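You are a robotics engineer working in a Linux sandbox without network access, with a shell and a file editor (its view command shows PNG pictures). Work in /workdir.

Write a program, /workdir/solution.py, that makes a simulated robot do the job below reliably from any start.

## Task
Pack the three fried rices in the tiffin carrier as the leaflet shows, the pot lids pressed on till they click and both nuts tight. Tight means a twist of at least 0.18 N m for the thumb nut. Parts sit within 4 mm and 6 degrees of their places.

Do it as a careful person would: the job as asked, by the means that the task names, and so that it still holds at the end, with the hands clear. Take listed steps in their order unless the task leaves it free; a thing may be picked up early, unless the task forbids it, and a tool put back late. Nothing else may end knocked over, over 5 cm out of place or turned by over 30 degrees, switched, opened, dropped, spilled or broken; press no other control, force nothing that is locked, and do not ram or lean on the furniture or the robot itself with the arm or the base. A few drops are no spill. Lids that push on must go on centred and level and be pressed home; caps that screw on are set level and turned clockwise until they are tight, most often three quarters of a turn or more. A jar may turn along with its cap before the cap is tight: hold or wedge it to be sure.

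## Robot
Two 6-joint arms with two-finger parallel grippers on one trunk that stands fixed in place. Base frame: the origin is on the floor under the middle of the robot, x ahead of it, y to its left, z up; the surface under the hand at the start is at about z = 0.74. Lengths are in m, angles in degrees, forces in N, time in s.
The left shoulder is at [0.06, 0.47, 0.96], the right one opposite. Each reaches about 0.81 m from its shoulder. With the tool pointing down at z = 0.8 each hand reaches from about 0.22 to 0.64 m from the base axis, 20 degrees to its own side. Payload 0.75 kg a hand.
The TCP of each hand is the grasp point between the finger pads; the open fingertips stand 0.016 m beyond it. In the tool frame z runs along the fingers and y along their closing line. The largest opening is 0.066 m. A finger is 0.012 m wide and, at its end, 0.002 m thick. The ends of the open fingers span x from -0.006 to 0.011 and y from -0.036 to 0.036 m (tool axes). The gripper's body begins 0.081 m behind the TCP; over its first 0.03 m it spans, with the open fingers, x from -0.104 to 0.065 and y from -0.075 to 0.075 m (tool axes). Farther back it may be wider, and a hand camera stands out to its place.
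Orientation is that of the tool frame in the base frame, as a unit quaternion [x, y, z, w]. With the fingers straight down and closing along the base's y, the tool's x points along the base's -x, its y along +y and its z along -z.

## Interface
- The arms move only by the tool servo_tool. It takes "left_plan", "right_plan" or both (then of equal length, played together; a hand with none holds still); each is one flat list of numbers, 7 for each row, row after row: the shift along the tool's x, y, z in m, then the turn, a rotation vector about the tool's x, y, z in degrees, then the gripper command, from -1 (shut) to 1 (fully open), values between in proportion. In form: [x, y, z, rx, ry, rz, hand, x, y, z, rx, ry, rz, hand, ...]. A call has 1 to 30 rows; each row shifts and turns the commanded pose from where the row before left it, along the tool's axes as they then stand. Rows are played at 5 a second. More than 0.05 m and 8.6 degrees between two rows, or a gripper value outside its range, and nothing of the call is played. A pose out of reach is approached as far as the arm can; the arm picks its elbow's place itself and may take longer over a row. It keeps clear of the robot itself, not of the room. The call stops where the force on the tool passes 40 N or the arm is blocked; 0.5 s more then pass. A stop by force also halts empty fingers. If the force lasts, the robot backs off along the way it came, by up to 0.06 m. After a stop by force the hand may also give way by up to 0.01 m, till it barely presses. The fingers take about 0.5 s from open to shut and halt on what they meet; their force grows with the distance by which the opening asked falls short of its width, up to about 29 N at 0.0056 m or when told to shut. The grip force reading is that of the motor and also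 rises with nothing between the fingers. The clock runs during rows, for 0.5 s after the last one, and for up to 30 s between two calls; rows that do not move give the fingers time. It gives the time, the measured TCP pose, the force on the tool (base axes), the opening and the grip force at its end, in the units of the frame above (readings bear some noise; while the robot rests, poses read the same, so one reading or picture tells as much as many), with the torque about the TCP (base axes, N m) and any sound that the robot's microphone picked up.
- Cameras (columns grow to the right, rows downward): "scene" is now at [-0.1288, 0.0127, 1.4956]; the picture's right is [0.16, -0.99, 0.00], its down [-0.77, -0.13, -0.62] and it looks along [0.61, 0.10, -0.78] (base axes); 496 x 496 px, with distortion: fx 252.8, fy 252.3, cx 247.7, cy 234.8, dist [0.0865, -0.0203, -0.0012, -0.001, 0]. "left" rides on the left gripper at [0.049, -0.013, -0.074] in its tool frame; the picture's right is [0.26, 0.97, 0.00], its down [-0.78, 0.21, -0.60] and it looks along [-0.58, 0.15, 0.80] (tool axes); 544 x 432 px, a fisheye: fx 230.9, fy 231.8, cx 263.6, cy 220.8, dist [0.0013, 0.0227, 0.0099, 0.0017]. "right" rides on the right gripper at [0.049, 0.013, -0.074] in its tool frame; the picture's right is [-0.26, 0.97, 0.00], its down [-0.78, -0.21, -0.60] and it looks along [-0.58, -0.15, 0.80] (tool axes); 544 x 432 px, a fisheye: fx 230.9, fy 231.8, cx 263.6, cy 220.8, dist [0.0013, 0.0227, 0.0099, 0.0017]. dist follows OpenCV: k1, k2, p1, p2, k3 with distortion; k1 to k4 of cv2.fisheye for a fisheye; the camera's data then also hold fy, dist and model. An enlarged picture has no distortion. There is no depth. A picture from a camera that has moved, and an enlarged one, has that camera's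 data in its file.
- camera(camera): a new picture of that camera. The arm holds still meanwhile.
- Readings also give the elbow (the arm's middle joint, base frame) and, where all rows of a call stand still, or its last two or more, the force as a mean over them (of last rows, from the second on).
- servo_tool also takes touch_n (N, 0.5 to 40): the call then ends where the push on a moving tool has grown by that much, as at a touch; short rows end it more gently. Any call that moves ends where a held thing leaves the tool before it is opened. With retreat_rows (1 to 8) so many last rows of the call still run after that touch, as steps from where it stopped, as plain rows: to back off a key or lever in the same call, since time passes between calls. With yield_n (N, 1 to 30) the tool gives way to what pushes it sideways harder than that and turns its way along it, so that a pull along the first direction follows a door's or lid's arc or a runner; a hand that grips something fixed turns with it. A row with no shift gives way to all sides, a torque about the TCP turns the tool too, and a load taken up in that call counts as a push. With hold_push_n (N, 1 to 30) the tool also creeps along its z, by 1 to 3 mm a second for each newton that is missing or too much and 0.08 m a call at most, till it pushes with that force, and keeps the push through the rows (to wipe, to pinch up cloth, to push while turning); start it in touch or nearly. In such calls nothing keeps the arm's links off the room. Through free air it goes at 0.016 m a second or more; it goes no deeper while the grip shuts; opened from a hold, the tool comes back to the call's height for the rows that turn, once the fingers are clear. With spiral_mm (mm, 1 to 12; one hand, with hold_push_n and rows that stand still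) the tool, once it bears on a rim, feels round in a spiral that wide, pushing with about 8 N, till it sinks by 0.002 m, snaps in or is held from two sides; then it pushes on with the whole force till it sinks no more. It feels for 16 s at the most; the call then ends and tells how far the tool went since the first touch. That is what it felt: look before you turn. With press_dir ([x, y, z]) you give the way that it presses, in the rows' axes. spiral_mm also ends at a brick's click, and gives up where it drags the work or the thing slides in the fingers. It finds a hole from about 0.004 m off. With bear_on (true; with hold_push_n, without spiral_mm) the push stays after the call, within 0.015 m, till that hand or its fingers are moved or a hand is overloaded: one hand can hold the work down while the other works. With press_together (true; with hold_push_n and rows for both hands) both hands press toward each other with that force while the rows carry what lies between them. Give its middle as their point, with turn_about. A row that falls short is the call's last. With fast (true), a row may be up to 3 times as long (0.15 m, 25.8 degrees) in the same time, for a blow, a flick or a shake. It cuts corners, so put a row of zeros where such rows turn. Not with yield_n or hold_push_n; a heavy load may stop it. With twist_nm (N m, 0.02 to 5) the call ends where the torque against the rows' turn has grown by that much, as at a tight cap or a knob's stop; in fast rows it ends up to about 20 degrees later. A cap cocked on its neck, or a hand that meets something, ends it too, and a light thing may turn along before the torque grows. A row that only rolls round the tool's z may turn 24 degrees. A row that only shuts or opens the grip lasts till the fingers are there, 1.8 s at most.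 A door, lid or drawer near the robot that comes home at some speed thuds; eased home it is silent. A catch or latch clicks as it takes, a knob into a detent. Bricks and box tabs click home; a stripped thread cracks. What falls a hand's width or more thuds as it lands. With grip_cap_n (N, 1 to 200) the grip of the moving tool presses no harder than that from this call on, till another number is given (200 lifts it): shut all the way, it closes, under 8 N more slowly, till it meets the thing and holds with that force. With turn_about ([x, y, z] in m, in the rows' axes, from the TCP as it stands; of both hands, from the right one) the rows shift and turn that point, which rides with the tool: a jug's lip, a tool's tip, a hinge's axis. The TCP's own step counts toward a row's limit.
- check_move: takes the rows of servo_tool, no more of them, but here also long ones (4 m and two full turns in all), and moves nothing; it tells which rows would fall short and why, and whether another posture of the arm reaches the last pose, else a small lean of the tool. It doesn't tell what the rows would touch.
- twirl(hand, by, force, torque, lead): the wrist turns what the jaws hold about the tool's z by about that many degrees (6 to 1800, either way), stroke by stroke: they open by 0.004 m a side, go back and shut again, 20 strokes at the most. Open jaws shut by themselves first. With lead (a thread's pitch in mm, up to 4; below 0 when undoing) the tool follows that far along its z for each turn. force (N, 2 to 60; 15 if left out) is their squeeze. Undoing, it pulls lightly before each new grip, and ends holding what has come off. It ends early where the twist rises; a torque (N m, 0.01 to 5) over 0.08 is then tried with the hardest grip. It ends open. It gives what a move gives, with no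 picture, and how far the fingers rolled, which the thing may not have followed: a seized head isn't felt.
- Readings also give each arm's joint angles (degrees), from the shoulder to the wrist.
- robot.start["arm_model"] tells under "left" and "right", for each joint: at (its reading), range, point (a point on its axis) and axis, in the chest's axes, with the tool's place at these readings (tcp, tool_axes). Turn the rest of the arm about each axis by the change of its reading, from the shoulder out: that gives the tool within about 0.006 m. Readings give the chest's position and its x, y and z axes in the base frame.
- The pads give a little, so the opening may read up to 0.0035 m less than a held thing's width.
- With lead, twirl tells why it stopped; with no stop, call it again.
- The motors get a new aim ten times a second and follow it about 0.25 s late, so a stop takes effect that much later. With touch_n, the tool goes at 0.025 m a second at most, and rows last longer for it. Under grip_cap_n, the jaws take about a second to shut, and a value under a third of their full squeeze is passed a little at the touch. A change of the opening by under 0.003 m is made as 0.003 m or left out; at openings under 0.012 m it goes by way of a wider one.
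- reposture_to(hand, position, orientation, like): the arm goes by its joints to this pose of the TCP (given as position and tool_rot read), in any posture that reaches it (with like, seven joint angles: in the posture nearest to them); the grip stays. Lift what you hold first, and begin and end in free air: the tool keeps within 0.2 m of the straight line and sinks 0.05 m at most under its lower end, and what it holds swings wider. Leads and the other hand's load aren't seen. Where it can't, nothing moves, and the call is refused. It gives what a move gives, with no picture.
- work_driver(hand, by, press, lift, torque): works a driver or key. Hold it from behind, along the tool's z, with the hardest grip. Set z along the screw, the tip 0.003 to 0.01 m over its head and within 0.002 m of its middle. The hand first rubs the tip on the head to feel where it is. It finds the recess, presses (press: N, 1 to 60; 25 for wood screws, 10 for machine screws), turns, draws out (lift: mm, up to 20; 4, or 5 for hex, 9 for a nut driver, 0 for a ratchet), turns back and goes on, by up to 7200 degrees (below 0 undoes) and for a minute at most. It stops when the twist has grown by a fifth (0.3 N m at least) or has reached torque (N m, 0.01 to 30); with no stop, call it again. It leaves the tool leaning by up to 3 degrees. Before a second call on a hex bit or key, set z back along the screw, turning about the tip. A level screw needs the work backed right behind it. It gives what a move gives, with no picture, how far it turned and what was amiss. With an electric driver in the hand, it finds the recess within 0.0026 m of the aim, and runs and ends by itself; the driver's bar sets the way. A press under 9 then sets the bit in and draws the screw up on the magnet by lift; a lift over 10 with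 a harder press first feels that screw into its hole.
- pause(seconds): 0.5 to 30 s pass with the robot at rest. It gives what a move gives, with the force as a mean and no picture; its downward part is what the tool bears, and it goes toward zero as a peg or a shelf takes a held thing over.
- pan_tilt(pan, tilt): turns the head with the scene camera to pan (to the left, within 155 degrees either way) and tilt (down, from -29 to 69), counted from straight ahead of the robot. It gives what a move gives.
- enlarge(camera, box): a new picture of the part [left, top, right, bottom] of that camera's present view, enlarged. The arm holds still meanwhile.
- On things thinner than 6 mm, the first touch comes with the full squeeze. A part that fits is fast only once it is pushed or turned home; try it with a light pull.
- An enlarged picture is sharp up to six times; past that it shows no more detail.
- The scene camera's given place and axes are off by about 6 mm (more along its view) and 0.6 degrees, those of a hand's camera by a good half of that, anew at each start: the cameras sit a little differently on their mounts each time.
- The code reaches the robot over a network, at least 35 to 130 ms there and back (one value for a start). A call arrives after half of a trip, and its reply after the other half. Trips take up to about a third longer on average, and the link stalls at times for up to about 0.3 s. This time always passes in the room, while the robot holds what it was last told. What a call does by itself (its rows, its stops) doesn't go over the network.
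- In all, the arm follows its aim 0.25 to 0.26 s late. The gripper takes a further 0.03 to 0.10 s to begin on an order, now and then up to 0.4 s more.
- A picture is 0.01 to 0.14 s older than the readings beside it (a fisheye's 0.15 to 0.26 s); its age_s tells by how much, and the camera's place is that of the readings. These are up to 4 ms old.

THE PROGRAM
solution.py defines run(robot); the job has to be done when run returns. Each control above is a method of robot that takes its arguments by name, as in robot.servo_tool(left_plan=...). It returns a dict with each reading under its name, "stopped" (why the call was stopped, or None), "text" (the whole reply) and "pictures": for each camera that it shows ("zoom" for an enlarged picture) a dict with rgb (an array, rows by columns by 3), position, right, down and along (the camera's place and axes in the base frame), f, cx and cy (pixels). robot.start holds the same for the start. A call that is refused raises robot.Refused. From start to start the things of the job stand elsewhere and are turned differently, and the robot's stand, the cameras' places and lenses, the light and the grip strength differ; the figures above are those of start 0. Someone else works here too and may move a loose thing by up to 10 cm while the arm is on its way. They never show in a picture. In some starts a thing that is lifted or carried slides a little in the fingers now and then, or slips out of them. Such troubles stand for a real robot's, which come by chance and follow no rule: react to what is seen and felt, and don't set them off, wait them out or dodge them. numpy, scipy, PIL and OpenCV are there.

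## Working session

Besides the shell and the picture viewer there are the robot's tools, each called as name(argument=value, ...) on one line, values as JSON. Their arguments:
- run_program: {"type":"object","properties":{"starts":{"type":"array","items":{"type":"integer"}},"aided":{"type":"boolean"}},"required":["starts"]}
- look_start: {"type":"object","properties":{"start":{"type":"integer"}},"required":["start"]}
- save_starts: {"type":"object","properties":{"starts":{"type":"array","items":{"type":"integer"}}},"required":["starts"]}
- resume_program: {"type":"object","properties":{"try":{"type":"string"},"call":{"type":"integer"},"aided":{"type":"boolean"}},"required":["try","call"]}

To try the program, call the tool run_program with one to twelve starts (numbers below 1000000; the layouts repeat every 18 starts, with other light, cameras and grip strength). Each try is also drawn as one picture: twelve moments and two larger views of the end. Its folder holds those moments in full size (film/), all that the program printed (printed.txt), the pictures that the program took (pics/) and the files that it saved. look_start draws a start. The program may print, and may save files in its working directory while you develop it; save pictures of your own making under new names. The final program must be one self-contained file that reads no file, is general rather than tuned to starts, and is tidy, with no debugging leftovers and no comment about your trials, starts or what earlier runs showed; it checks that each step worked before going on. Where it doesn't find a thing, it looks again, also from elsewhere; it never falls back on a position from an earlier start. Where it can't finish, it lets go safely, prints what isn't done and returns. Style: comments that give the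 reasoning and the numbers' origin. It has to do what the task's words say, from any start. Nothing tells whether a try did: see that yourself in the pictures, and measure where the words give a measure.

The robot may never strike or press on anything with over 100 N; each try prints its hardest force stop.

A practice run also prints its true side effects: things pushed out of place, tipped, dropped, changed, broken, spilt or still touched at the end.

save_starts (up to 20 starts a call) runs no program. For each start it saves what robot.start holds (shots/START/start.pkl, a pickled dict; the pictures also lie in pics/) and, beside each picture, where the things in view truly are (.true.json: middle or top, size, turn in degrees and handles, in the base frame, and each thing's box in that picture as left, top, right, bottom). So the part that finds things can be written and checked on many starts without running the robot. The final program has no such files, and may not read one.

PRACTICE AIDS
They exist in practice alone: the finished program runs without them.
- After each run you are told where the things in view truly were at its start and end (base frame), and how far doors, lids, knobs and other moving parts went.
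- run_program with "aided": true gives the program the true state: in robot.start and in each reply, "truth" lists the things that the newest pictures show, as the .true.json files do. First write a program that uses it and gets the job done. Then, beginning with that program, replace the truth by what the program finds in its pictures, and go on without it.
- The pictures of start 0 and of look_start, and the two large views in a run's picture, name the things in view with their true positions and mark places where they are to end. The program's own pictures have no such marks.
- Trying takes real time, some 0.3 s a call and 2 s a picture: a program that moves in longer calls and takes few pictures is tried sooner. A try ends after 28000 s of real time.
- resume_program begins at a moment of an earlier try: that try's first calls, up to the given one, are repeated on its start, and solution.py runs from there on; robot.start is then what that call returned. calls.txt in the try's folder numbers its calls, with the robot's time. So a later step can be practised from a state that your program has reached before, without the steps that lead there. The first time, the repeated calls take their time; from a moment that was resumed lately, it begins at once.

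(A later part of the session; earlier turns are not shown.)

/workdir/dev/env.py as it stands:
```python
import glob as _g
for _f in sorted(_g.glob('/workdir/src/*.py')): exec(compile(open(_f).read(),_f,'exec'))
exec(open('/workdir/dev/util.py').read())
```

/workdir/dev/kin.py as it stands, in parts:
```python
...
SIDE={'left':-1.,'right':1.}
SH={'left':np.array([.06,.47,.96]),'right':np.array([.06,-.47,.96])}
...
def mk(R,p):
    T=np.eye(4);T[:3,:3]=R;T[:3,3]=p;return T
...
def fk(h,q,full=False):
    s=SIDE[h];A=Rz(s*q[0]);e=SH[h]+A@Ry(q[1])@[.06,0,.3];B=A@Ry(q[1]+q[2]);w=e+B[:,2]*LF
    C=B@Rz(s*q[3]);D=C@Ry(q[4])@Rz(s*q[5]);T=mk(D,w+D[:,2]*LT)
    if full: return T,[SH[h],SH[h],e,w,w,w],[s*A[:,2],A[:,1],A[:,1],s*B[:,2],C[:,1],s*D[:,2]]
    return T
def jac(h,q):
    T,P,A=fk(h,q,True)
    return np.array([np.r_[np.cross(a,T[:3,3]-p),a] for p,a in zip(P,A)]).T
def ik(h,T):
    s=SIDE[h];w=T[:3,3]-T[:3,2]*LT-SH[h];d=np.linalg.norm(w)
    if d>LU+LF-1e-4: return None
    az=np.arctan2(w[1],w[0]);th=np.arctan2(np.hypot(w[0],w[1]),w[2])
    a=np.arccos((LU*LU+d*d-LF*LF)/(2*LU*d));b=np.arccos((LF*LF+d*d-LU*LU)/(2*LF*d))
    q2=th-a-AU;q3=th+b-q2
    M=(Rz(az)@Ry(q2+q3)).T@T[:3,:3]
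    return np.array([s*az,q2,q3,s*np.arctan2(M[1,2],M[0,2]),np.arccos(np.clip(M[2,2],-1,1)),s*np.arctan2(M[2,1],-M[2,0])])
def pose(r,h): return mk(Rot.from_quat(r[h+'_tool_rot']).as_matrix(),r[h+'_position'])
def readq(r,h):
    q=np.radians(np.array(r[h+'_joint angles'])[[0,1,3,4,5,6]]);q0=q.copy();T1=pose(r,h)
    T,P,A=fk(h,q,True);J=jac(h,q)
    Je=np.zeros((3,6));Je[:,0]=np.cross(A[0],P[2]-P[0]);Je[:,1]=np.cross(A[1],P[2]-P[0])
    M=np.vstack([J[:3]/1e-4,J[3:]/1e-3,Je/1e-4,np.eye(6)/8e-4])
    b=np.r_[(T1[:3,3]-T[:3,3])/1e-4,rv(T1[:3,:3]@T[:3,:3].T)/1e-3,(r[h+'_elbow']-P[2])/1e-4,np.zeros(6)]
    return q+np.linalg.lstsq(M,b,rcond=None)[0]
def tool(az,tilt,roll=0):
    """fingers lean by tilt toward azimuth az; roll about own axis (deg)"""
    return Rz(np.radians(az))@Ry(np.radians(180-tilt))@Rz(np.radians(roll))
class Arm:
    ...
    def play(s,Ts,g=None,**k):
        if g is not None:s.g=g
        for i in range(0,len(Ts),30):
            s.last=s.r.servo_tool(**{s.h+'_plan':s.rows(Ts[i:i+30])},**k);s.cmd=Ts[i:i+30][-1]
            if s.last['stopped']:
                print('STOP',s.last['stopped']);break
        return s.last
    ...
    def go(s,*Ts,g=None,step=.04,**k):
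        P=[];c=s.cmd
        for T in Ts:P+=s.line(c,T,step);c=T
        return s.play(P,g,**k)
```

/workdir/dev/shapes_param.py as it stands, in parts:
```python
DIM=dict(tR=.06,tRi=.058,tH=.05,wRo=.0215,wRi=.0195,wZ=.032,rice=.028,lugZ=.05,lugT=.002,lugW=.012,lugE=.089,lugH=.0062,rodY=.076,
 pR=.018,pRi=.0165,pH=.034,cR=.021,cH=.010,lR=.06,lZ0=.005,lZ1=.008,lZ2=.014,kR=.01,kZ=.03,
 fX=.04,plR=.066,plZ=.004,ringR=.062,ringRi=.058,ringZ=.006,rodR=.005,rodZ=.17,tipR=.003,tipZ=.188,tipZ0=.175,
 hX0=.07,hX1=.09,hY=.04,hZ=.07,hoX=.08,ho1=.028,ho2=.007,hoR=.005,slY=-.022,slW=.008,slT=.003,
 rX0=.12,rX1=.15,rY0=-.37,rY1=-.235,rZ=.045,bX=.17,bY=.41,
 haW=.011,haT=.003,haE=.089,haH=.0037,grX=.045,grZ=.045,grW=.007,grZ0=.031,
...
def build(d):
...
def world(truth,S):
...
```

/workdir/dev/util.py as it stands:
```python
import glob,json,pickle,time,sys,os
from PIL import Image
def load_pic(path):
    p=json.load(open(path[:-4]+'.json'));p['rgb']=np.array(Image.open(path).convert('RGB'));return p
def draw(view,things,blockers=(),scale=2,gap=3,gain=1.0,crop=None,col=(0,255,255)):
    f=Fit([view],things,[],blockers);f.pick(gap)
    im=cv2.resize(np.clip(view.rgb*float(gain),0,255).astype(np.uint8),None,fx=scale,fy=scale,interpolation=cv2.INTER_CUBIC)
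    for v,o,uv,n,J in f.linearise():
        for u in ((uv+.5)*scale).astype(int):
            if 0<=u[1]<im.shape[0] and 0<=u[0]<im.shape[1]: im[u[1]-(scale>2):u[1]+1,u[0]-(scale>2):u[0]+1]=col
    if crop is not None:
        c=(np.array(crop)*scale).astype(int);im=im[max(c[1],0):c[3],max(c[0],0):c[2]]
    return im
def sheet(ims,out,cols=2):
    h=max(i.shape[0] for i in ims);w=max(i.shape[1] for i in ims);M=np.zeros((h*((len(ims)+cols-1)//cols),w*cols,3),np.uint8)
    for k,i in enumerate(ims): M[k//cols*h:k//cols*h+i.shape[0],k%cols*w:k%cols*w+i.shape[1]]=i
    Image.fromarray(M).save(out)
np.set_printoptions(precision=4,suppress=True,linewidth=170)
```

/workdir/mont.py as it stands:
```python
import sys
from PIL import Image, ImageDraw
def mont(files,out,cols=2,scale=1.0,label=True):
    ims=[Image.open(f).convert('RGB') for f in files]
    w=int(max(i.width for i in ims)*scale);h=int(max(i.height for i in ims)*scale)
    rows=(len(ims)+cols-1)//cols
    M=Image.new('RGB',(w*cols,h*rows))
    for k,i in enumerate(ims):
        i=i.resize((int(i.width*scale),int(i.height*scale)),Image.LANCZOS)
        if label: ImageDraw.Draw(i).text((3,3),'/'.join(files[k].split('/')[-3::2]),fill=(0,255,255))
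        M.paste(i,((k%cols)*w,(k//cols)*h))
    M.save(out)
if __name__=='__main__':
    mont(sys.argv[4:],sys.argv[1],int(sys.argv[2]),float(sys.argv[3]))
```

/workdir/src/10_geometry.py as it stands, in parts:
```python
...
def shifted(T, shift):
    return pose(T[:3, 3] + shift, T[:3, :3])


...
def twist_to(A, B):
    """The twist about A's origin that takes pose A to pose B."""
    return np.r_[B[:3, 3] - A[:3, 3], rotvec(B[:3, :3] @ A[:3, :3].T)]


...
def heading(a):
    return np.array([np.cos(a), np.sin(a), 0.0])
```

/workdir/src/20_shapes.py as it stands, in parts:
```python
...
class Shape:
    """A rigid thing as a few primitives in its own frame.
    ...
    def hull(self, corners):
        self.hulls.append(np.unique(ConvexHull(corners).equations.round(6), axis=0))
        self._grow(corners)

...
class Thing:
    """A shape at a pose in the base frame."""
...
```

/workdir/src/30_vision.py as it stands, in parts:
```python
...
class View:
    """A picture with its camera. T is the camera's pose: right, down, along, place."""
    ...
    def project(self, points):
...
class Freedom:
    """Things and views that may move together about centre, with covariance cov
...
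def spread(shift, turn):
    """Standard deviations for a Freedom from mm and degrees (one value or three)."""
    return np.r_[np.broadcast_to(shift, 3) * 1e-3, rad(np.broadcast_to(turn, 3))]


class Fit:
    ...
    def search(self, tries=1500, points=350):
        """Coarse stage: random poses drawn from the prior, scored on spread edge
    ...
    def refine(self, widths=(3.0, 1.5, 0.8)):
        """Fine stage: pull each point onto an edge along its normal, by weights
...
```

View /workdir/tmp/a.png

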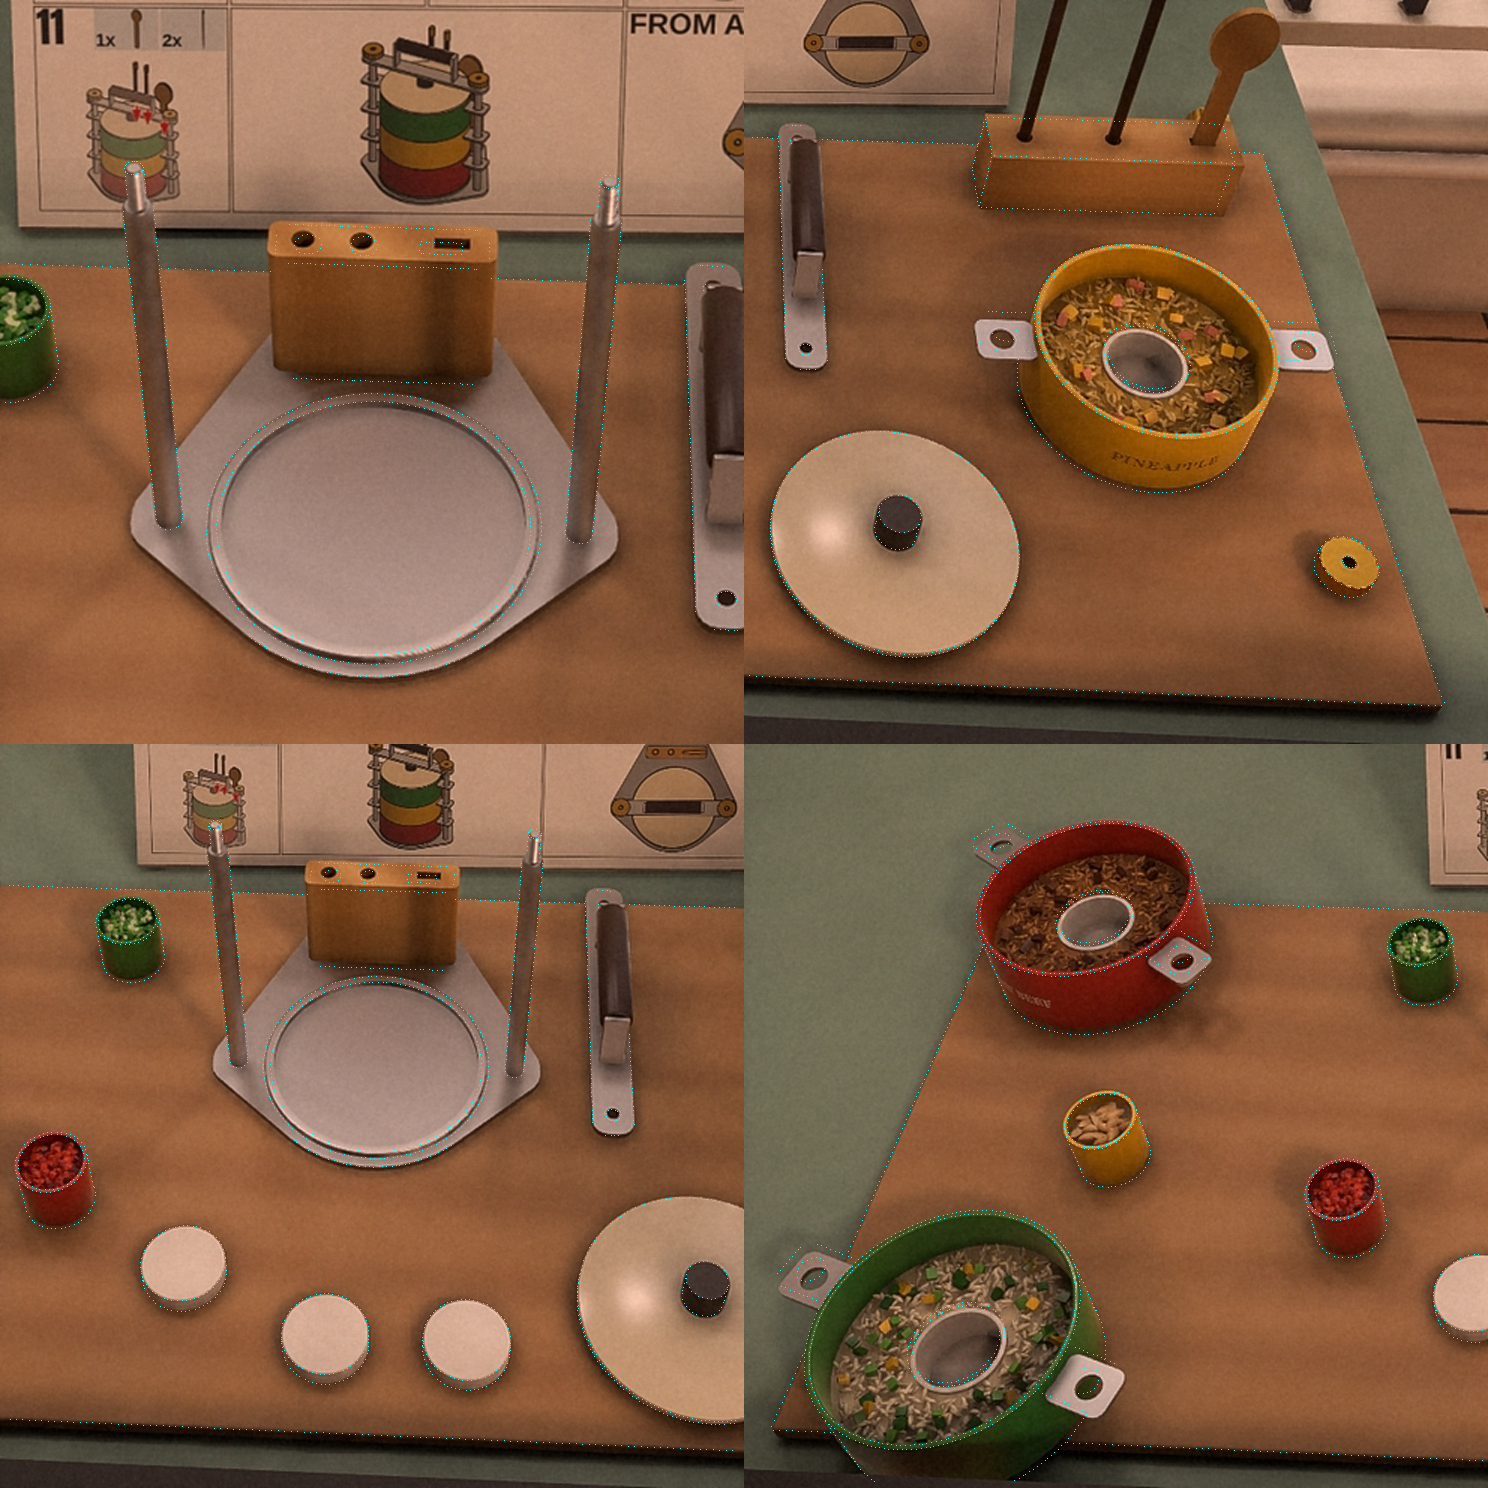

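```bash
cd /workdir; cat >> dev/shapes_param.py <<'E'
def rough_gripper(w=.066):
    s=Shape()
    for k in(-1,1):
        s.hull([[x,k*(w/2+y),z] for x,y,z in [(-.008,-.004,.02),(.013,-.004,.02),(-.008,.006,.02),(.013,.006,.02),(-.025,-.004,-.08),(.025,-.004,-.08),(-.025,.04,-.08),(.025,.04,-.08),(-.02,.035,-.04),(.02,.035,-.04)]])
    s.box([-.03,-.08,-.11],[.03,.08,-.075])
    return s
E
cat > dev/t2.py <<'E'
exec(open('/workdir/dev/env.py').read());exec(open('/workdir/dev/shapes_param.py').read())
import kin
DIM.update(lugZ=.047,hX0=.073,hX1=.091,hoX=.082,slY=-.026,rY0=-.375,wZ=.033)
S=build(DIM);ims=[]
for st in (3,8,11,16):
  log=pickle.load(open(f'/workdir/runs/004_start{st}/log.pkl','rb'))
  W=world(log[0][3]['truth'],S)
  for i,(tag,_,_,r) in enumerate(log):
    if tag=='pic':
        h=list(r['pictures'])[0];v=View(r['pictures'][h]);rd=log[i-1][3];Tt=kin.pose(rd,h)
        g=Thing('g',rough_gripper(),Tt);t=time.time()
        fr=Freedom([v,g],Tt[:3,3],spread(8,3))
        f=Fit([v],W,[fr],[g]).search().refine()
        e=twist_to(Tt,g.T)
        print(st,h,deg(kin.readq(rd,h)).round(0),(e[:3]*1e3).round(1),deg(Tt[:3,:3].T@e[3:]).round(1),'%.2f'%f.score,'dq',deg(np.linalg.solve(kin.jac(h,kin.readq(rd,h)),e)).round(1),'%.1fs'%(time.time()-t))
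        if st==11:ims.append(draw(v,W,[g],scale=1))
sheet(ims,'/workdir/tmp/a.png',3)
E
cd dev; python3 t2.py
```

```text
3 left [56. 22. 71.  0. 87. 56.] [-4.4  5.3  3.4] [-0.2  0.7  1.6] 0.67 dq [-0.1 -1.1  1.1  0.5  0.6 -1.8] 0.4s
3 left [ 53.   7. 101. -12.  50.  29.] [-3.5  2.8  0.5] [-0.5  0.9  1.1] 0.61 dq [ 0.2 -0.3  0.  -0.   1.3 -1. ] 0.4s
3 left [ 27.   1. 121.   0.  57.  26.] [-3.3 -2.7  4.4] [-0.1  0.3  1.6] 0.60 dq [ 0.7 -0.6 -0.3  0.   1.2 -1. ] 0.2s
3 left [ 48.   1. 133. -13.  10.  16.] [-0.3  5.8 -0.5] [-0.5  0.9  0.8] 0.63 dq [-0.4 -0.5  0.3 -0.   1.1 -1.1] 0.1s
3 left [ 38.  -5. 135. -13.  49.  86.] [-2.2 -1.5  2.3] [-0.6  0.3  1.3] 0.56 dq [ 0.5 -0.1 -0.5  0.4  1.3 -1.2] 0.2s
3 right [56. 24. 68.  0. 88. 56.] [-11.9  -0.2   8.6] [-1.3 -0.6  3.3] 0.74 dq [ 1.1 -2.7  2.6  0.2 -1.4  4.4] 0.1s
3 right [ 57.  16.  88. -13.  55.  33.] [-11.4  -2.    6.9] [-0.6 -0.9  4. ] 0.61 dq [ 1.1 -2.4  2.5 -0.5 -0.9  5.3] 0.1s
3 right [ 27.   7. 102.   1.  72.  26.] [-6.9  3.4  8.8] [-0.4 -1.3  3.3] 0.69 dq [ 1.  -2.2  1.1 -0.2 -0.3  4.4] 0.1s
3 right [ 60.   6. 127. -35.  15.  47.] [-9.7 -5.4  4.6] [-0.6 -0.9  4.6] 0.64 dq [ 0.8 -2.3  2.5 -2.7 -0.9  7.9] 0.2s
3 right [ 44.  -6. 140. -13.  44.  83.] [-9.9  8.8  6.6] [-0.9 -0.7  3.5] 0.71 dq [ 3.5 -1.8  0.4 -0.7  0.9  7.2] 0.1s
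8 left [38. 21. 73. -0. 86. 39.] [-1.2  9.6 -5. ] [ 0.   0.5 -3.8] 0.59 dq [-1.  -1.1  2.7  0.4 -1.1  2.8] 0.2s
8 left [31.  9. 99. -1. 49.  2.] [ 5.3 -6.  -2.9] [-0.2  2.1 -4.7] 0.53 dq [ 0.4  2.5 -3.5 -0.4  3.   5.3] 0.1s
8 left [  6.  11. 106.   1.  62.   5.] [  6.4 -10.   -2.8] [-0.1 -0.5 -2.5] 0.57 dq [ 1.4  1.2 -1.1 -0.2 -0.7  4. ] 0.1s
8 left [ 21.   5. 128.  45.  19. -64.] [ 7.6 -6.4 -2.4] [ 0.1  0.7 -3.7] 0.55 dq [ 0.7  1.9 -2.4 -3.3  0.4  7.5] 0.1s
8 left [ 12.   2. 125. -10.  47.  58.] [ 6.3  1.2 -6. ] [-0.1  0.5 -2.2] 0.54 dq [-0.7  1.9 -1.   0.4 -0.6  1.4] 0.1s
8 right [ 54.  51.  30. -11.  78.  25.] [-3.2 -6.3  3.3] [0.2 0.1 1. ] 0.59 dq [-0.1 -3.5  6.  -0.2 -2.3  1.4] 0.1s
8 right [32. 35. 62. -1. 85. 32.] [-3.4  7.5  1. ] [ 0.7 -0.8 -0.3] 0.65 dq [ 1.3 -0.  -0.2 -1.  -0.1  1.1] 0.1s
8 right [ 55.  28.  94. -16.  26.  23.] [ 1.7 -2.7 -1. ] [0.5 0.5 1.3] 0.64 dq [-0.2  0.1 -0.2 -0.3  0.7  1.4] 0.1s
8 right [ 45.  18. 110. -14.  52.  82.] [-1.6  6.1  0.9] [ 0.1 -0.7 -0.5] 0.70 dq [ 1.1  0.4 -0.7 -0.8  0.5  1.1] 0.1s
11 left [43. 28. 60.  0. 91. 43.] [-1.9  5.4  1.7] [ 3.2  2.1 -0.2] 0.66 dq [-1.8 -1.8  2.7  3.8 -1.5 -1.6] 0.1s
11 left [37. 14. 92. -4. 51.  9.] [ 0.7 -3.1  1.6] [ 2.5  1.4 -3.3] 0.62 dq [-1.   0.9 -1.9  4.   2.  -0.1] 0.2s
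11 left [ 13.  13. 104.   1.  62.  12.] [  5.2 -13.6   5. ] [ 3.8 -1.  -0.8] 0.62 dq [ 0.  -0.1 -0.9  3.9 -0.8 -1. ] 0.2s
11 left [ 29.   8. 124.  35.  16. -47.] [6.4 8.3 3.7] [-0.3 -0.1 -4.4] 0.65 dq [-1.6 -0.3 -0.5  0.1  1.   3.1] 0.1s
11 left [ 20.   4. 122. -11.  49.  66.] [ 3.2  1.  -0.7] [ 1.2  2.4 -2.7] 0.59 dq [-2.   0.5 -0.8  3.7 -0.1 -1.7] 0.1s
11 right [ 51.  35.  56. -10.  66.  24.] [-2.1 -3.7  1.9] [ 4.6 -2.  -2.4] 0.65 dq [ 1.8 -1.1  2.2 -6.4 -0.7  2.1] 0.1s
11 right [27. 29. 70.  0. 82. 27.] [ 2.7 14.3 -1.4] [ 5.5 -4.8 -2.5] 0.68 dq [ 4.2  0.6 -0.7 -7.  -1.7  2.6] 0.1s
11 right [ 51.  21. 103. -11.  21.  16.] [-0.   4.6 -6. ] [ 2.4  0.6 -4. ] 0.67 dq [ 1.5  1.5 -1.4 -8.2  1.4  4.9] 0.1s
11 right [ 39.  12. 117. -13.  48.  76.] [ 6.3 14.2 -0. ] [ 0.2 -5.9 -6.3] 0.64 dq [ 4.2  1.4 -1.3 -8.  -0.7  3.3] 0.1s
16 left [51. 29. 60.  0. 91. 51.] [-0.5  5.7  4. ] [-2.9 -1.   0.1] 0.64 dq [ 0.7  0.2 -1.2 -2.6  2.6  0.5] 0.2s
16 left [47. 13. 93. -9. 52. 22.] [-1.3 -0.1  3.7] [-2.3  1.7  0.5] 0.62 dq [ 1.   0.9 -2.5 -2.2  4.2  1.6] 0.1s
16 left [ 22.   8. 111.   1.  60.  22.] [ 0.4 -1.4  5.9] [-3.   0.1  1.3] 0.59 dq [ 1.7  0.3 -1.8 -3.2  2.7  2. ] 0.1s
16 left [ 42.   6. 126.   8.  13. -10.] [-2.7  4.   0.9] [-0.9  2.5  1.3] 0.63 dq [ 0.4 -0.5 -0.8 -8.   3.5  6.9] 0.1s
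16 left [ 32.   2. 127. -12.  50.  79.] [ 1.7 -3.4  5.3] [-1.6 -2.3  2.7] 0.53 dq [ 2.1  0.5 -1.6 -3.1  2.5  1.2] 0.1s
16 right [52. 31. 56.  0. 93. 52.] [  3.6 -14.    3.6] [1.3 1.  0.9] 0.73 dq [-1.3 -0.7  0.6 -0.1  1.8 -0.4] 0.1s
16 right [ 52.  22.  80. -10.  57.  26.] [ 3.3 -0.5  1.4] [1.5 3.3 2. ] 0.63 dq [-0.3  2.4 -4.9  0.5  6.   1.1] 0.2s
16 right [24. 14. 91.  1. 74. 24.] [ 2.7 14.4  1.2] [ 0.8  0.1 -1.3] 0.67 dq [ 2.   1.7 -2.8 -0.7  1.4  0.9] 0.1s
16 right [ 53.  10. 121. -19.  15.  25.] [ 5.5 -1.4 -1.2] [0.7 1.9 0.5] 0.66 dq [-0.6  0.8 -1.9  3.5  2.8 -3.5] 0.1s
16 right [ 37.   1. 133. -13.  44.  76.] [ 7.4 -1.1  2.7] [2.5 0.4 0.2] 0.65 dq [-0.6  1.8 -3.  -0.1  3.7 -0.5] 0.1s
```

```bash
cd /workdir; cat > dev/e3.py <<'E'
DIM.update(lugZ=.047,hX0=.073,hX1=.091,hoX=.082,slY=-.026,rY0=-.375,wZ=.033)
def run(robot):
    L=Arm(robot,'left');R=Arm(robot,'right');log=[];t0=time.time()
    S=build(DIM);W=world(robot.start['truth'],S);F=W[-1].p
    def rec(tag,r,**k): 
        log.append((tag,L.cmd.copy(),R.cmd.copy(),r,k));return r
    rec('start',robot.start)
    def up(A,z): T=A.cmd.copy();T[2,3]=max(z,T[2,3]);return T
    def park(A): A.go(up(A,1.05),mk(tool(0,0),[.25,-.55*SIDE[A.h],1.05]))
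    park(L);park(R)
    rec('park',robot.pan_tilt(pan=3,tilt=45))
    sv=View(rec('scene',robot.camera(camera='scene'))['pictures']['scene'])
    def zoom(v,cam,c,half,tag='zoom'):
        c=np.array(c);u=v.project(c[None])[0];k=v.f[0]*half/norm(c-v.T[:3,3])
        b=[int(max(0,u[0]-k)),int(max(0,u[1]-k)),int(min(v.width,u[0]+k)),int(min(v.height,u[1]+k))]
        try: return rec(tag,robot.enlarge(camera=cam,box=b),cam=cam)
        except robot.Refused as e: print(e)
    for dy in(-.3,0,.3):zoom(sv,'scene',F+[-.04,dy,0.03],.2)
    def look(A):
        r=rec('pic',robot.camera(camera=A.h),read=A.last,h=A.h);v=View(r['pictures'][A.h]);Tt=kpose(A.last,A.h);g=Thing('g',rough_gripper(),Tt)
        Fit([v],W,[Freedom([v,g],Tt[:3,3],spread(8,3))],[g]).search().refine();return v,g
    if abs(robot.start['left_position'][0]-.3152)<.002:
        for A,p,az,ti,zs in ((L,(.39,.15,.95),-40,35,[((.444,.106,.93),.02)]),(L,(.50,.04,.935),-40,20,[((.526,.03,.82),.05),((.444,.03,.75),.09)]),(L,(.28,.353,.85),-30,0,[((.264,.353,.79),.09)]),
            (L,(.44,.42,.81),-15,40,[((.531,.365,.78),.08)]),(L,(.32,.22,.81),-45,35,[((.354,.19,.77),.03),((.314,.12,.755),.03)]),
            (R,(.26,-.21,.80),55,40,[((.304,-.135,.76),.07)]),(R,(.42,-.15,.84),55,35,[((.493,-.1,.77),.09)]),(R,(.27,-.38,.79),30,35,[((.297,-.35,.755),.02)]),(R,(.47,-.33,.90),20,45,[((.539,-.3,.87),.08),((.539,-.3,.79),.06)])):
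            T=mk(tool(az,ti),p);A.go(up(A,1.03),mk(T[:3,:3],[p[0],p[1],1.03]),T);v,g=look(A)
            for c,hf in zs: zoom(v,A.h,c,hf)
            zoom(sv,'scene',T[:3,3]-T[:3,2]*.06,.14)
            if p[0]==.32:park(L)
        # tier by the rim
        T=mk(tool(0,0),(.399-.0,-.27-.059,.86));R.go(up(R,1.0),T,g=0.);v,g=look(R)
        e=twist_to(kpose(R.last,'right'),g.T);print('err',e)
        T2=mk(rot(-e[3:])@T[:3,:3],T[:3,3]-e[:3]+(R.cmd[:3,3]-kpose(R.last,'right')[:3,3]))
        R.go(T2);look(R);R.go(shifted(T2,[0,0,-.06]),step=.02);look(R);r=R.play([R.cmd]*3,g=-1);print(r['right_width'],r['right_finger_force'],r['right_contact_force']);look(R)
        r=R.go(shifted(T2,[0,0,0]),step=.015);r=rec('pause',robot.pause(seconds=1));print(r['text']);R.last=r;look(R);zoom(sv,'scene',(.399,-.29,.86),.14)
        r=R.go(shifted(T2,[0,0,-.062]),step=.015);look(R);R.play([R.cmd]*2,g=0);R.go(shifted(T2,[0,0,.1]))
        # push the rod
        T=mk(tool(55,35),(.444,-.075,.82));R.go(mk(T[:3,:3],(.42,-.11,1.0)),shifted(T,(-.025,-.01,0)),g=-1);v,g=look(R)
        e=twist_to(kpose(R.last,'right'),g.T);print('err',e)
        T=mk(T[:3,:3],np.array((.444,-.046,.815))-e[:3]-.035*heading(rad(55))+(R.cmd[:3,3]-kpose(R.last,'right')[:3,3]));R.go(T,g=-.8);look(R)
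        r=R.go(shifted(T,.045*heading(rad(55))),step=.005);print(r['text']);look(R);zoom(sv,'scene',F+[0,0,.08],.14)
    else:
        rng=np.random.default_rng(int(robot.start['left_position'][0]*1e4))
        for A in (L,R):
            s=-SIDE[A.h];n=0
            while n<16:
                p=[F[0]+rng.uniform(-.22,-.09),F[1]+s*rng.uniform(-.05,.38),rng.uniform(.9,1.02)]
                az=deg(np.arctan2(p[1]-SH[A.h][1],p[0]-.06))+rng.uniform(-50,50);ti=rng.uniform(0,45);T=mk(tool(az,ti,rng.uniform(-40,40)),p);q=ik(A.h,T)
                if q is None or deg(q[4])<22 or deg(q[2])<25 or abs(deg(q[3]))>80: continue
                n+=1;rec('go',A.go(T));rec('pic',robot.camera(camera=A.h),read=A.last,h=A.h)
            T=mk(tool(-s*40,20),[F[0]-.1,F[1]+s*.12,.95]);q=ik(A.h,T);A.go(T)
            for d in ([1,1,1,1,1,1],[-1,-1,-1,-1,-1,-1],[1,-1,1,-1,1,-1],[-1,1,-1,1,-1,1],[1,1,-1,-1,-1,1],[-1,-1,1,1,1,-1]):
                rec('back',A.play([fk(A.h,q+rad(np.array(d)*k)) for k in (1.5,3,3,1.5,0)]));rec('pic',robot.camera(camera=A.h),read=A.last,h=A.h,d=d)
            for g in (0,-.6,-1,1):
                A.play([A.cmd],g=g);rec('fing',robot.camera(camera=A.h),read=A.last,h=A.h)
            park(A)
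    pickle.dump(log,open('log.pkl','wb'))
    print('t',time.time()-t0)
E
cat > dev/mk.sh <<'E'
#!/bin/bash
cd /workdir
(sed 's/def pose(/def kpose(/; s/T1=pose(/T1=kpose(/; s/s.cmd=pose(/s.cmd=kpose(/' dev/kin.py; cat src/*.py dev/shapes_param.py $1) > solution.py
E
chmod +x dev/mk.sh; dev/mk.sh dev/e3.py; python3 -c "import solution"
```

```text
(no output)
```

run_program(starts=[3,8,11,16], aided=true)

```text
start 3: the program ran to its end; ended at 75 s after 70 calls; force stops 0; side effects: tiffin frame is still touched; picture: runs/005_start3/film.png
truly, at the start (base frame, m): red tier middle [0.531, 0.365, 0.774], turned 57.0 degrees; red garnish pot middle [0.354, 0.19, 0.766], turned -90.0 degrees; yellow tier middle [0.399, -0.27, 0.774], turned -90.0 degrees; yellow garnish pot middle [0.39, 0.321, 0.766], turned 83.0 degrees; green tier middle [0.264, 0.353, 0.774], turned 71.0 degrees; green garnish pot middle [0.518, 0.176, 0.766], turned -112.0 degrees; carrier lid middle [0.304, -0.135, 0.764], turned -90.0 degrees; carrier handle middle [0.493, -0.1, 0.771], turned 179.0 degrees; travel chopstick middle [0.539, -0.225, 0.839], turned -90.0 degrees; travel chopstick middle [0.539, -0.275, 0.839], turned -90.0 degrees; bamboo rice paddle middle [0.537, -0.325, 0.824], turned -90.0 degrees; pot lid middle [0.314, 0.12, 0.754], turned 47.0 degrees; pot lid middle [0.279, 0.047, 0.754], turned -90.0 degrees; pot lid middle [0.279, -0.021, 0.754], turned -90.0 degrees; thumb nut middle [0.297, -0.35, 0.756], turned -2.0 degrees; tiffin carrier frame middle [0.458, 0.03, 0.843], turned -90.0 degrees
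truly, at the end (base frame, m): red tier middle [0.531, 0.365, 0.774], turned 57.0 degrees; red garnish pot middle [0.354, 0.19, 0.766], turned -90.0 degrees; yellow tier middle [0.399, -0.27, 0.774], turned -90.0 degrees; yellow garnish pot middle [0.39, 0.321, 0.766], turned 83.0 degrees; green tier middle [0.264, 0.353, 0.774], turned 71.0 degrees; green garnish pot middle [0.518, 0.176, 0.766], turned -112.0 degrees; carrier lid middle [0.304, -0.135, 0.764], turned -90.0 degrees; carrier handle middle [0.493, -0.1, 0.772], turned 179.0 degrees; travel chopstick middle [0.539, -0.225, 0.839], turned -90.0 degrees; travel chopstick middle [0.543, -0.273, 0.839], turned -90.0 degrees; pot lid middle [0.314, 0.12, 0.754], turned 47.0 degrees; pot lid middle [0.279, 0.047, 0.754], turned -90.0 degrees; pot lid middle [0.279, -0.021, 0.754], turned -90.0 degrees; thumb nut middle [0.297, -0.35, 0.756], turned -2.0 degrees; tiffin carrier frame middle [0.478, 0.01, 0.863], turned -68.0 degrees; tiffin carrier board middle [0.404, 0.03, 0.767], turned -90.0 degrees
err [-0.0082 -0.0014  0.0091  0.0269 -0.0136 -0.0598]
0.0 22.3 [-15.2, -5.2, 33.8]
time: 61.0
left_position: [0.2468, 0.55, 1.0919]
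left_tool_rot: [-0.002, 1.0, -0.008, 0.005]
left_contact_force: [-0.9, -0.2, 0.2]
left_mean force: [-1.06, -0.82, -0.4]
left_wrist_torque: [-0.01, -0.02, 0.02]
left_width: 0.0661
left_finger_force: 0.1
left_joint angles: [-24.2, -29.2, 0.0, 111.4, 1.1, 97.7, -23.9]
left_elbow: [-0.0259, 0.431, 1.2512]
right_position: [0.4949, -0.2725, 0.8276]
right_tool_rot: [-0.246, 0.969, 0.017, 0.015]
right_contact_force: [3.7, 2.2, -3.9]
right_mean force: [3.41, 1.72, -3.44]
right_wrist_torque: [0.02, -0.2, 0.05]
right_width: 0.0
right_finger_force: 21.2
right_joint angles: [23.7, 32.8, 0.0, 87.8, 2.0, 57.5, -6.0]
right_elbow: [0.255, -0.384, 1.1801]
chest position: [-0.0, -0.0001, 0.9602]
chest axes: [[1.0, 0.0, 0.0], [0.0, 1.0, 0.0], [0.0, 0.0, 1.0]]
head pan, tilt: [2.9, 44.9]
err [-0.003  -0.0072  0.0081  0.0349  0.0335 -0.054 ]
STOP stopped in row 7 (right hand): the arm was blocked (hand on something outside); the commanded pose is now the measured one
time: 74.8
left_position: [0.2468, 0.5502, 1.0917]
left_tool_rot: [-0.002, 1.0, -0.008, 0.004]
left_contact_force: [-1.3, -0.2, 0.1]
left_wrist_torque: [-0.02, -0.04, -0.02]
left_width: 0.0661
left_finger_force: 0.1
left_joint angles: [-24.2, -29.2, 0.0, 111.4, 1.1, 97.7, -23.9]
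left_elbow: [-0.0259, 0.431, 1.2512]
right_position: [0.5202, 0.0463, 0.8585]
right_tool_rot: [-0.597, 0.71, 0.206, 0.312]
right_contact_force: [-6.3, -5.4, -0.1]
right_wrist_torque: [0.12, -0.1, -0.15]
right_width: 0.0059
right_finger_force: 0.1
right_joint angles: [42.4, 55.1, 0.0, 50.4, 33.7, 40.1, -57.3]
right_elbow: [0.2669, -0.2811, 1.083]
right joints allow a turn about the tool's z of: [230.0, -110.0]
the right wrist leant on something, up to 36 N
chest position: [-0.0001, 0.0001, 0.96]
chest axes: [[1.0, 0.0, 0.0001], [0.0, 1.0, 0.0], [-0.0001, 0.0, 1.0]]
head pan, tilt: [2.9, 44.9]
stops so far: 1
stopped in row 7 (right hand): the arm was blocked (hand on something outside); the commanded pose is now the measured one
t 177.40781211853027

start 8: the program ran to its end; ended at 114 s after 115 calls; force stops 0; side effects: none; picture: runs/005_start8/film.png
truly, at the start (base frame, m): red tier middle [0.586, 0.459, 0.774], turned 79.0 degrees; red garnish pot middle [0.454, 0.29, 0.766], turned -90.0 degrees; yellow tier middle [0.499, -0.17, 0.774], turned -90.0 degrees; yellow garnish pot middle [0.399, 0.291, 0.766], turned 82.0 degrees; green tier middle [0.418, 0.451, 0.774], turned -96.0 degrees; green garnish pot middle [0.57, 0.26, 0.766], turned -20.0 degrees; carrier lid middle [0.404, -0.035, 0.764], turned -90.0 degrees; carrier handle middle [0.574, -0.02, 0.771], turned 0.0 degrees; travel chopstick middle [0.639, -0.125, 0.839], turned -90.0 degrees; travel chopstick middle [0.639, -0.175, 0.839], turned -90.0 degrees; bamboo rice paddle middle [0.637, -0.225, 0.824], turned -90.0 degrees; pot lid middle [0.42, 0.221, 0.754], turned -119.0 degrees; pot lid middle [0.35, 0.141, 0.754], turned 119.0 degrees; pot lid middle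 [0.379, 0.079, 0.754], turned -90.0 degrees; thumb nut middle [0.395, -0.287, 0.752], turned 108.0 degrees; thumb nut middle [0.609, -0.289, 0.749], turned -152.0 degrees
truly, at the end (base frame, m): red tier middle [0.586, 0.459, 0.774], turned 79.0 degrees; red garnish pot middle [0.454, 0.29, 0.766], turned -90.0 degrees; yellow tier middle [0.499, -0.17, 0.774], turned -90.0 degrees; yellow garnish pot middle [0.399, 0.291, 0.766], turned 82.0 degrees; green tier middle [0.418, 0.451, 0.774], turned -96.0 degrees; green garnish pot middle [0.57, 0.26, 0.766], turned -20.0 degrees; carrier lid middle [0.404, -0.035, 0.764], turned -90.0 degrees; carrier handle middle [0.574, -0.02, 0.771], turned 0.0 degrees; travel chopstick middle [0.639, -0.125, 0.839], turned -90.0 degrees; travel chopstick middle [0.639, -0.175, 0.839], turned -90.0 degrees; bamboo rice paddle middle [0.637, -0.225, 0.824], turned -90.0 degrees; pot lid middle [0.42, 0.221, 0.754], turned -119.0 degrees; pot lid middle [0.35, 0.141, 0.754], turned 119.0 degrees; pot lid middle [0.379, 0.079, 0.754], turned -90.0 degrees; thumb nut middle [0.395, -0.287, 0.752], turned 108.0 degrees; thumb nut middle [0.609, -0.289, 0.749], turned -152.0 degrees
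t 234.7460036277771

start 11: the program ran to its end; ended at 121 s after 115 calls; force stops 0; side effects: none; picture: runs/005_start11/film.png
truly, at the start (base frame, m): red tier middle [0.627, 0.412, 0.774], turned 70.0 degrees; red garnish pot middle [0.473, 0.253, 0.766], turned 79.0 degrees; yellow tier middle [0.499, -0.22, 0.774], turned -90.0 degrees; yellow garnish pot middle [0.319, 0.233, 0.762], turned 65.0 degrees; green tier middle [0.412, 0.415, 0.774], turned -116.0 degrees; green garnish pot middle [0.555, 0.23, 0.766], turned -144.0 degrees; carrier lid middle [0.404, -0.085, 0.764], turned -90.0 degrees; carrier handle middle [0.574, -0.07, 0.771], turned 0.0 degrees; travel chopstick middle [0.639, -0.175, 0.839], turned -90.0 degrees; travel chopstick middle [0.639, -0.225, 0.839], turned -90.0 degrees; bamboo rice paddle middle [0.637, -0.275, 0.824], turned -90.0 degrees; pot lid middle [0.344, 0.121, 0.754], turned -65.0 degrees; pot lid middle [0.417, 0.087, 0.754], turned 176.0 degrees; pot lid middle [0.34, 0.035, 0.754], turned -74.0 degrees; thumb nut middle [0.328, -0.243, 0.752], turned 118.0 degrees; thumb nut middle [0.382, -0.344, 0.754], turned 7.0 degrees
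truly, at the end (base frame, m): red tier middle [0.627, 0.412, 0.774], turned 70.0 degrees; red garnish pot middle [0.473, 0.253, 0.766], turned 79.0 degrees; yellow tier middle [0.499, -0.22, 0.774], turned -90.0 degrees; yellow garnish pot middle [0.319, 0.233, 0.762], turned 65.0 degrees; green tier middle [0.412, 0.415, 0.774], turned -116.0 degrees; green garnish pot middle [0.555, 0.23, 0.766], turned -144.0 degrees; carrier lid middle [0.404, -0.085, 0.764], turned -90.0 degrees; carrier handle middle [0.574, -0.07, 0.771], turned 0.0 degrees; travel chopstick middle [0.639, -0.175, 0.839], turned -90.0 degrees; travel chopstick middle [0.639, -0.225, 0.839], turned -90.0 degrees; bamboo rice paddle middle [0.637, -0.275, 0.824], turned -90.0 degrees; pot lid middle [0.344, 0.121, 0.754], turned -65.0 degrees; pot lid middle [0.417, 0.087, 0.754], turned 176.0 degrees; pot lid middle [0.34, 0.035, 0.754], turned -74.0 degrees; thumb nut middle [0.328, -0.243, 0.752], turned 118.0 degrees; thumb nut middle [0.382, -0.344, 0.754], turned 7.0 degrees
t 239.1992859840393

start 16: the program ran to its end; ended at 110 s after 115 calls; force stops 0; side effects: none; picture: runs/005_start16/film.png
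truly, at the start (base frame, m): red tier middle [0.629, 0.369, 0.773], turned -74.0 degrees; red garnish pot middle [0.539, 0.185, 0.766], turned 82.0 degrees; yellow tier middle [0.449, -0.27, 0.774], turned -90.0 degrees; yellow garnish pot middle [0.481, 0.284, 0.766], turned -137.0 degrees; green tier middle [0.371, 0.411, 0.774], turned 94.0 degrees; green garnish pot middle [0.44, 0.202, 0.766], turned 142.0 degrees; carrier lid middle [0.354, -0.135, 0.764], turned -90.0 degrees; carrier handle middle [0.524, -0.12, 0.771], turned 0.0 degrees; travel chopstick middle [0.589, -0.225, 0.839], turned -90.0 degrees; travel chopstick middle [0.589, -0.275, 0.839], turned -90.0 degrees; bamboo rice paddle middle [0.587, -0.325, 0.824], turned -90.0 degrees; pot lid middle [0.363, -0.011, 0.754], turned 143.0 degrees; pot lid middle [0.279, 0.19, 0.753], turned 141.0 degrees; pot lid middle [0.389, 0.067, 0.754], turned 111.0 degrees; thumb nut middle [0.356, -0.387, 0.751], turned 114.0 degrees; thumb nut middle [0.294, -0.33, 0.756], turned -118.0 degrees
truly, at the end (base frame, m): red tier middle [0.629, 0.369, 0.773], turned -74.0 degrees; red garnish pot middle [0.539, 0.185, 0.766], turned 82.0 degrees; yellow tier middle [0.449, -0.27, 0.774], turned -90.0 degrees; yellow garnish pot middle [0.481, 0.284, 0.766], turned -137.0 degrees; green tier middle [0.371, 0.411, 0.774], turned 94.0 degrees; green garnish pot middle [0.44, 0.202, 0.766], turned 142.0 degrees; carrier lid middle [0.354, -0.135, 0.764], turned -90.0 degrees; carrier handle middle [0.524, -0.12, 0.771], turned 0.0 degrees; travel chopstick middle [0.589, -0.225, 0.839], turned -90.0 degrees; travel chopstick middle [0.589, -0.275, 0.839], turned -90.0 degrees; bamboo rice paddle middle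 [0.587, -0.325, 0.824], turned -90.0 degrees; pot lid middle [0.363, -0.011, 0.754], turned 143.0 degrees; pot lid middle [0.279, 0.19, 0.753], turned 141.0 degrees; pot lid middle [0.389, 0.067, 0.754], turned 111.0 degrees; thumb nut middle [0.356, -0.387, 0.751], turned 114.0 degrees; thumb nut middle [0.294, -0.33, 0.756], turned -118.0 degrees
t 237.51111125946045
```

```bash
cd /workdir; ls runs/005_start3/pics/*png | tr '\n' ' '| sed 's/runs.005_start3.pics.//g'; grep -v '^left\|^chest\|^head' runs/005_start3/printed.txt
```

```text
000_left.png 000_right.png 000_scene.png 005_scene.png 006_zoom.png 007_zoom.png 008_zoom.png 010_left.png 011_zoom.png 012_zoom.png 015_left.png 016_zoom.png 017_zoom.png 018_zoom.png 021_left.png 022_zoom.png 023_zoom.png 026_left.png 027_zoom.png 028_zoom.png 031_left.png 032_zoom.png 033_zoom.png 034_zoom.png 038_right.png 039_zoom.png 040_zoom.png 042_right.png 043_zoom.png 044_zoom.png 046_right.png 047_zoom.png 048_zoom.png 051_right.png 052_zoom.png 053_zoom.png 054_zoom.png 056_right.png 059_right.png 061_right.png 063_right.png 067_right.png 068_zoom.png 070_right.png 076_right.png 078_right.png 080_right.png 081_zoom.png err [-0.0082 -0.0014  0.0091  0.0269 -0.0136 -0.0598]
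0.0 22.3 [-15.2, -5.2, 33.8]
time: 61.0
right_position: [0.4949, -0.2725, 0.8276]
right_tool_rot: [-0.246, 0.969, 0.017, 0.015]
right_contact_force: [3.7, 2.2, -3.9]
right_mean force: [3.41, 1.72, -3.44]
right_wrist_torque: [0.02, -0.2, 0.05]
right_width: 0.0
right_finger_force: 21.2
right_joint angles: [23.7, 32.8, 0.0, 87.8, 2.0, 57.5, -6.0]
right_elbow: [0.255, -0.384, 1.1801]
err [-0.003  -0.0072  0.0081  0.0349  0.0335 -0.054 ]
STOP stopped in row 7 (right hand): the arm was blocked (hand on something outside); the commanded pose is now the measured one
time: 74.8
right_position: [0.5202, 0.0463, 0.8585]
right_tool_rot: [-0.597, 0.71, 0.206, 0.312]
right_contact_force: [-6.3, -5.4, -0.1]
right_wrist_torque: [0.12, -0.1, -0.15]
right_width: 0.0059
right_finger_force: 0.1
right_joint angles: [42.4, 55.1, 0.0, 50.4, 33.7, 40.1, -57.3]
right_elbow: [0.2669, -0.2811, 1.083]
right joints allow a turn about the tool's z of: [230.0, -110.0]
the right wrist leant on something, up to 36 N
stops so far: 1
stopped in row 7 (right hand): the arm was blocked (hand on something outside); the commanded pose is now the measured one
t 177.40781211853027
```

```bash
cd /workdir/dev; cat > t3.py <<'E'
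exec(open('/workdir/dev/env.py').read());import kin
for st in (3,16):
  log=pickle.load(open(f'/workdir/runs/005_start{st}/log.pkl','rb'))
  for tag,Lc,Rc,r,k in log:
    if tag=='pic':
        h=k['h'];rd=k['read'];c=Lc if h=='left' else Rc;e=twist_to(c,kin.pose(rd,h))
        extra=[l for l in rd['text'].split('\n') if not any(l.startswith(p) for p in('time','left_','right_','chest','head'))and 'allow a turn' not in l]
        if st==3 or h=='left':print(st,h,(e[:3]*1e3).round(1),deg(e[3:]).round(1),deg(kin.readq(rd,h)).round(0),extra,k.get('d',''))
E
python3 t3.py
```

```text
3 left [1.3 0.4 9.8] [-0.5 -0.6  0.3] [ 45.   3. 114.  -7.  28.  11.] [] 
3 left [ -2.    0.9 -21.7] [ 1.7  1.7 -0.2] [45. 45. 50. -2. 67.  5.] [] 
3 left [ 3.6 -3.1  7.2] [-0.9 -1.   0.2] [ 28.  -5. 139.   0.  45.  -2.] [] 
3 left [ 1.9 -3.1  5.6] [-0.8 -0.9 -0.4] [   4.   14.  141.  152.   17. -161.] [] 
3 left [ 1.9 -3.9 50.6] [-0.6 -0.8  0.2] [ 44.   1. 141.  12.   2. -12.] ["left hand out of reach, approached as far as the arm can: row 17 (row 17: the arm can't take that pose from this posture; short by 0.005 m and 0.0 degrees)"] 
3 right [ 3.4  3.9 90.3] [ 0.7 -0.7  0.2] [ 51. -11. 149.  79.   3. -83.] ["right hand out of reach, approached as far as the arm can: row 14 (row 14: the arm can't take that pose from this posture; short by 0.006 m and 0.0 degrees)"] 
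3 right [-156.5  -57.3   49.5] [ 4.7 -3.3  0. ] [ 50. -11. 149.  78.   3. -81.] ["right hand out of reach, approached as far as the arm can: row 1 (row 1: the arm can't take that pose from this posture; short by 0.036 m and 0.0 degrees)"] 
3 right [ -8.2 171.3  97.7] [ 3.5 -3.7 25.1] [ 50. -11. 149.  65.   3. -68.] ["right hand out of reach, approached as far as the arm can: row 1 (row 1: the arm can't take that pose from this posture; short by 0.035 m and 0.0 degrees)"] 
3 right [-52.8 239.6 123.6] [ 4.1 -4.2 24.8] [ 47.   5. 105.  -3.  19.   5.] [] 
3 right [-47.  212.1 114. ] [ 3.9 -4.  25.3] [50. 17. 84.  1. 74. 25.] [] 
3 right [ 38.5 268.7 105.7] [ 4.1 -3.1 24.6] [24. 30. 89.  2. 58. -5.] [] 
3 right [ 60.7 275.6 147.7] [ 4.4 -8.1 24.4] [24. 33. 88.  1. 51. -5.] [] 
3 right [ 61.9 277.3 147.5] [ 4.5 -8.6 24.3] [24. 33. 88.  1. 50. -4.] [] 
3 right [ 40.7 267.2  90.7] [ 3.7 -2.1 25.1] [24. 33. 88.  2. 57. -6.] [] 
3 right [ 63.4 275.9 150.1] [ 4.5 -8.7 24.8] [24. 33. 88.  1. 50. -5.] [] 
3 right [-147.2  201.5  131.1] [ 3.7 -4.2 24.8] [ 68.  31.  74.  10.  35. -18.] [] 
3 right [-77.  309.4 183.1] [ 6.4 -8.  25.5] [ 43.  50.  60.  38.  37. -63.] ['the right wrist leant on something, up to 30 N'] 
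3 right [-79.8 278.4 182.7] [ 6.2 -7.7 23.6] [ 42.  55.  50.  34.  40. -57.] ['the right wrist leant on something, up to 36 N', 'stops so far: 1', 'stopped in row 7 (right hand): the arm was blocked (hand on something outside); the commanded pose is now the measured one'] 
16 left [-5.2  4.3  1. ] [-0.3  0.5  0.6] [ 32. -15. 124.  -9.  39. -17.] [] 
16 left [0.5 3.9 2.2] [-0.1 -0.6 -0.3] [56. 11. 98. -2. 65. 56.] [] 
16 left [-0.1  0.1 -6.8] [0.8 0.9 0.4] [ 56.  11. 106. -43.  52.  71.] [] 
16 left [2.1 3.4 1.1] [ 0.  -0.2  0.5] [ 55.  40.  54.   2.  79. -45.] [] 
16 left [  2.5  -0.9 -11.6] [1.2 0.7 0.1] [56. 21. 74.  1. 71. 30.] [] 
16 left [ 1.6 -1.4 -1.2] [0.2 0.4 0.6] [ 60. -10. 132. -42.  42.  77.] [] 
16 left [-0.9  2.2  2. ] [-0.5 -0.3  0.1] [ 60.   2. 124. -25.  38.  28.] [] 
16 left [-1.5  2.7  1.5] [-0.1 -0.4 -0.4] [49. 12. 95. -3. 54. 36.] [] 
16 left [ 1.7 -4.7 -3.4] [-0.2  0.3  0.1] [ 35.  -4. 108.   0.  76.  15.] [] 
16 left [ 2.8 -0.4 -0.8] [-0.5 -0.1  0.6] [ 18. -23. 124.   3.  77. -29.] [] 
16 left [-6.1  0.2 -0.9] [-0.4  0.4 -0.3] [  8.  -6. 115.   9.  64. -31.] [] 
16 left [-1.9  2.5  3.4] [-0.5  0.2  0.2] [ 60. -11. 132. -42.  36.  99.] [] 
16 left [-3.2  1.1  2.3] [-0.5 -0.5  0.3] [ 44.  -5. 129. -14.  35.  27.] [] 
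16 left [-3.2  0.5  1.7] [-0.3 -0.4 -0.2] [ 38.   0. 115. -15.  53.  64.] [] 
16 left [-0.2  3.8  0.9] [ 0.2 -0.4  0.7] [ 51.  23.  79.  16.  55. -17.] [] 
16 left [ 0.8 -4.   2. ] [-0.3 -0.1 -0.3] [ 25. -30. 149.  10.  36.  -9.] [] 
16 left [ -4.8   1.7 -13.2] [1.4 1.9 0.2] [ 45.  12. 101.  -2.  50.   6.] [] [1, 1, 1, 1, 1, 1]
16 left [2.2 0.6 7.7] [-0.9 -1.1  0.3] [ 44.  10. 100.  -2.  49.   6.] [] [-1, -1, -1, -1, -1, -1]
16 left [-3.4  2.8  0.9] [ 0.3  0.1 -0.5] [ 44.  10. 101.  -2.  50.   5.] [] [1, -1, 1, -1, 1, -1]
16 left [ 1.7 -1.  -8.5] [0.6 0.7 0.7] [ 44.  12. 100.  -2.  49.   6.] [] [-1, 1, -1, 1, -1, 1]
16 left [-0.7 -2.2 -7.7] [ 0.7  0.4 -0.1] [ 45.  12. 100.  -2.  49.   6.] [] [1, 1, -1, -1, -1, 1]
16 left [-2.5  4.   1.1] [0.3 0.2 0.4] [ 44.  10. 101.  -2.  50.   6.] [] [-1, -1, 1, 1, 1, -1]
```

```bash
cd /workdir; python3 mont.py tmp/a.png 4 0.75 runs/005_start3/pics/0{11,16,17,22,27,32,33,39,43,47,52,53}_zoom.png
```

```text
(no output)
```

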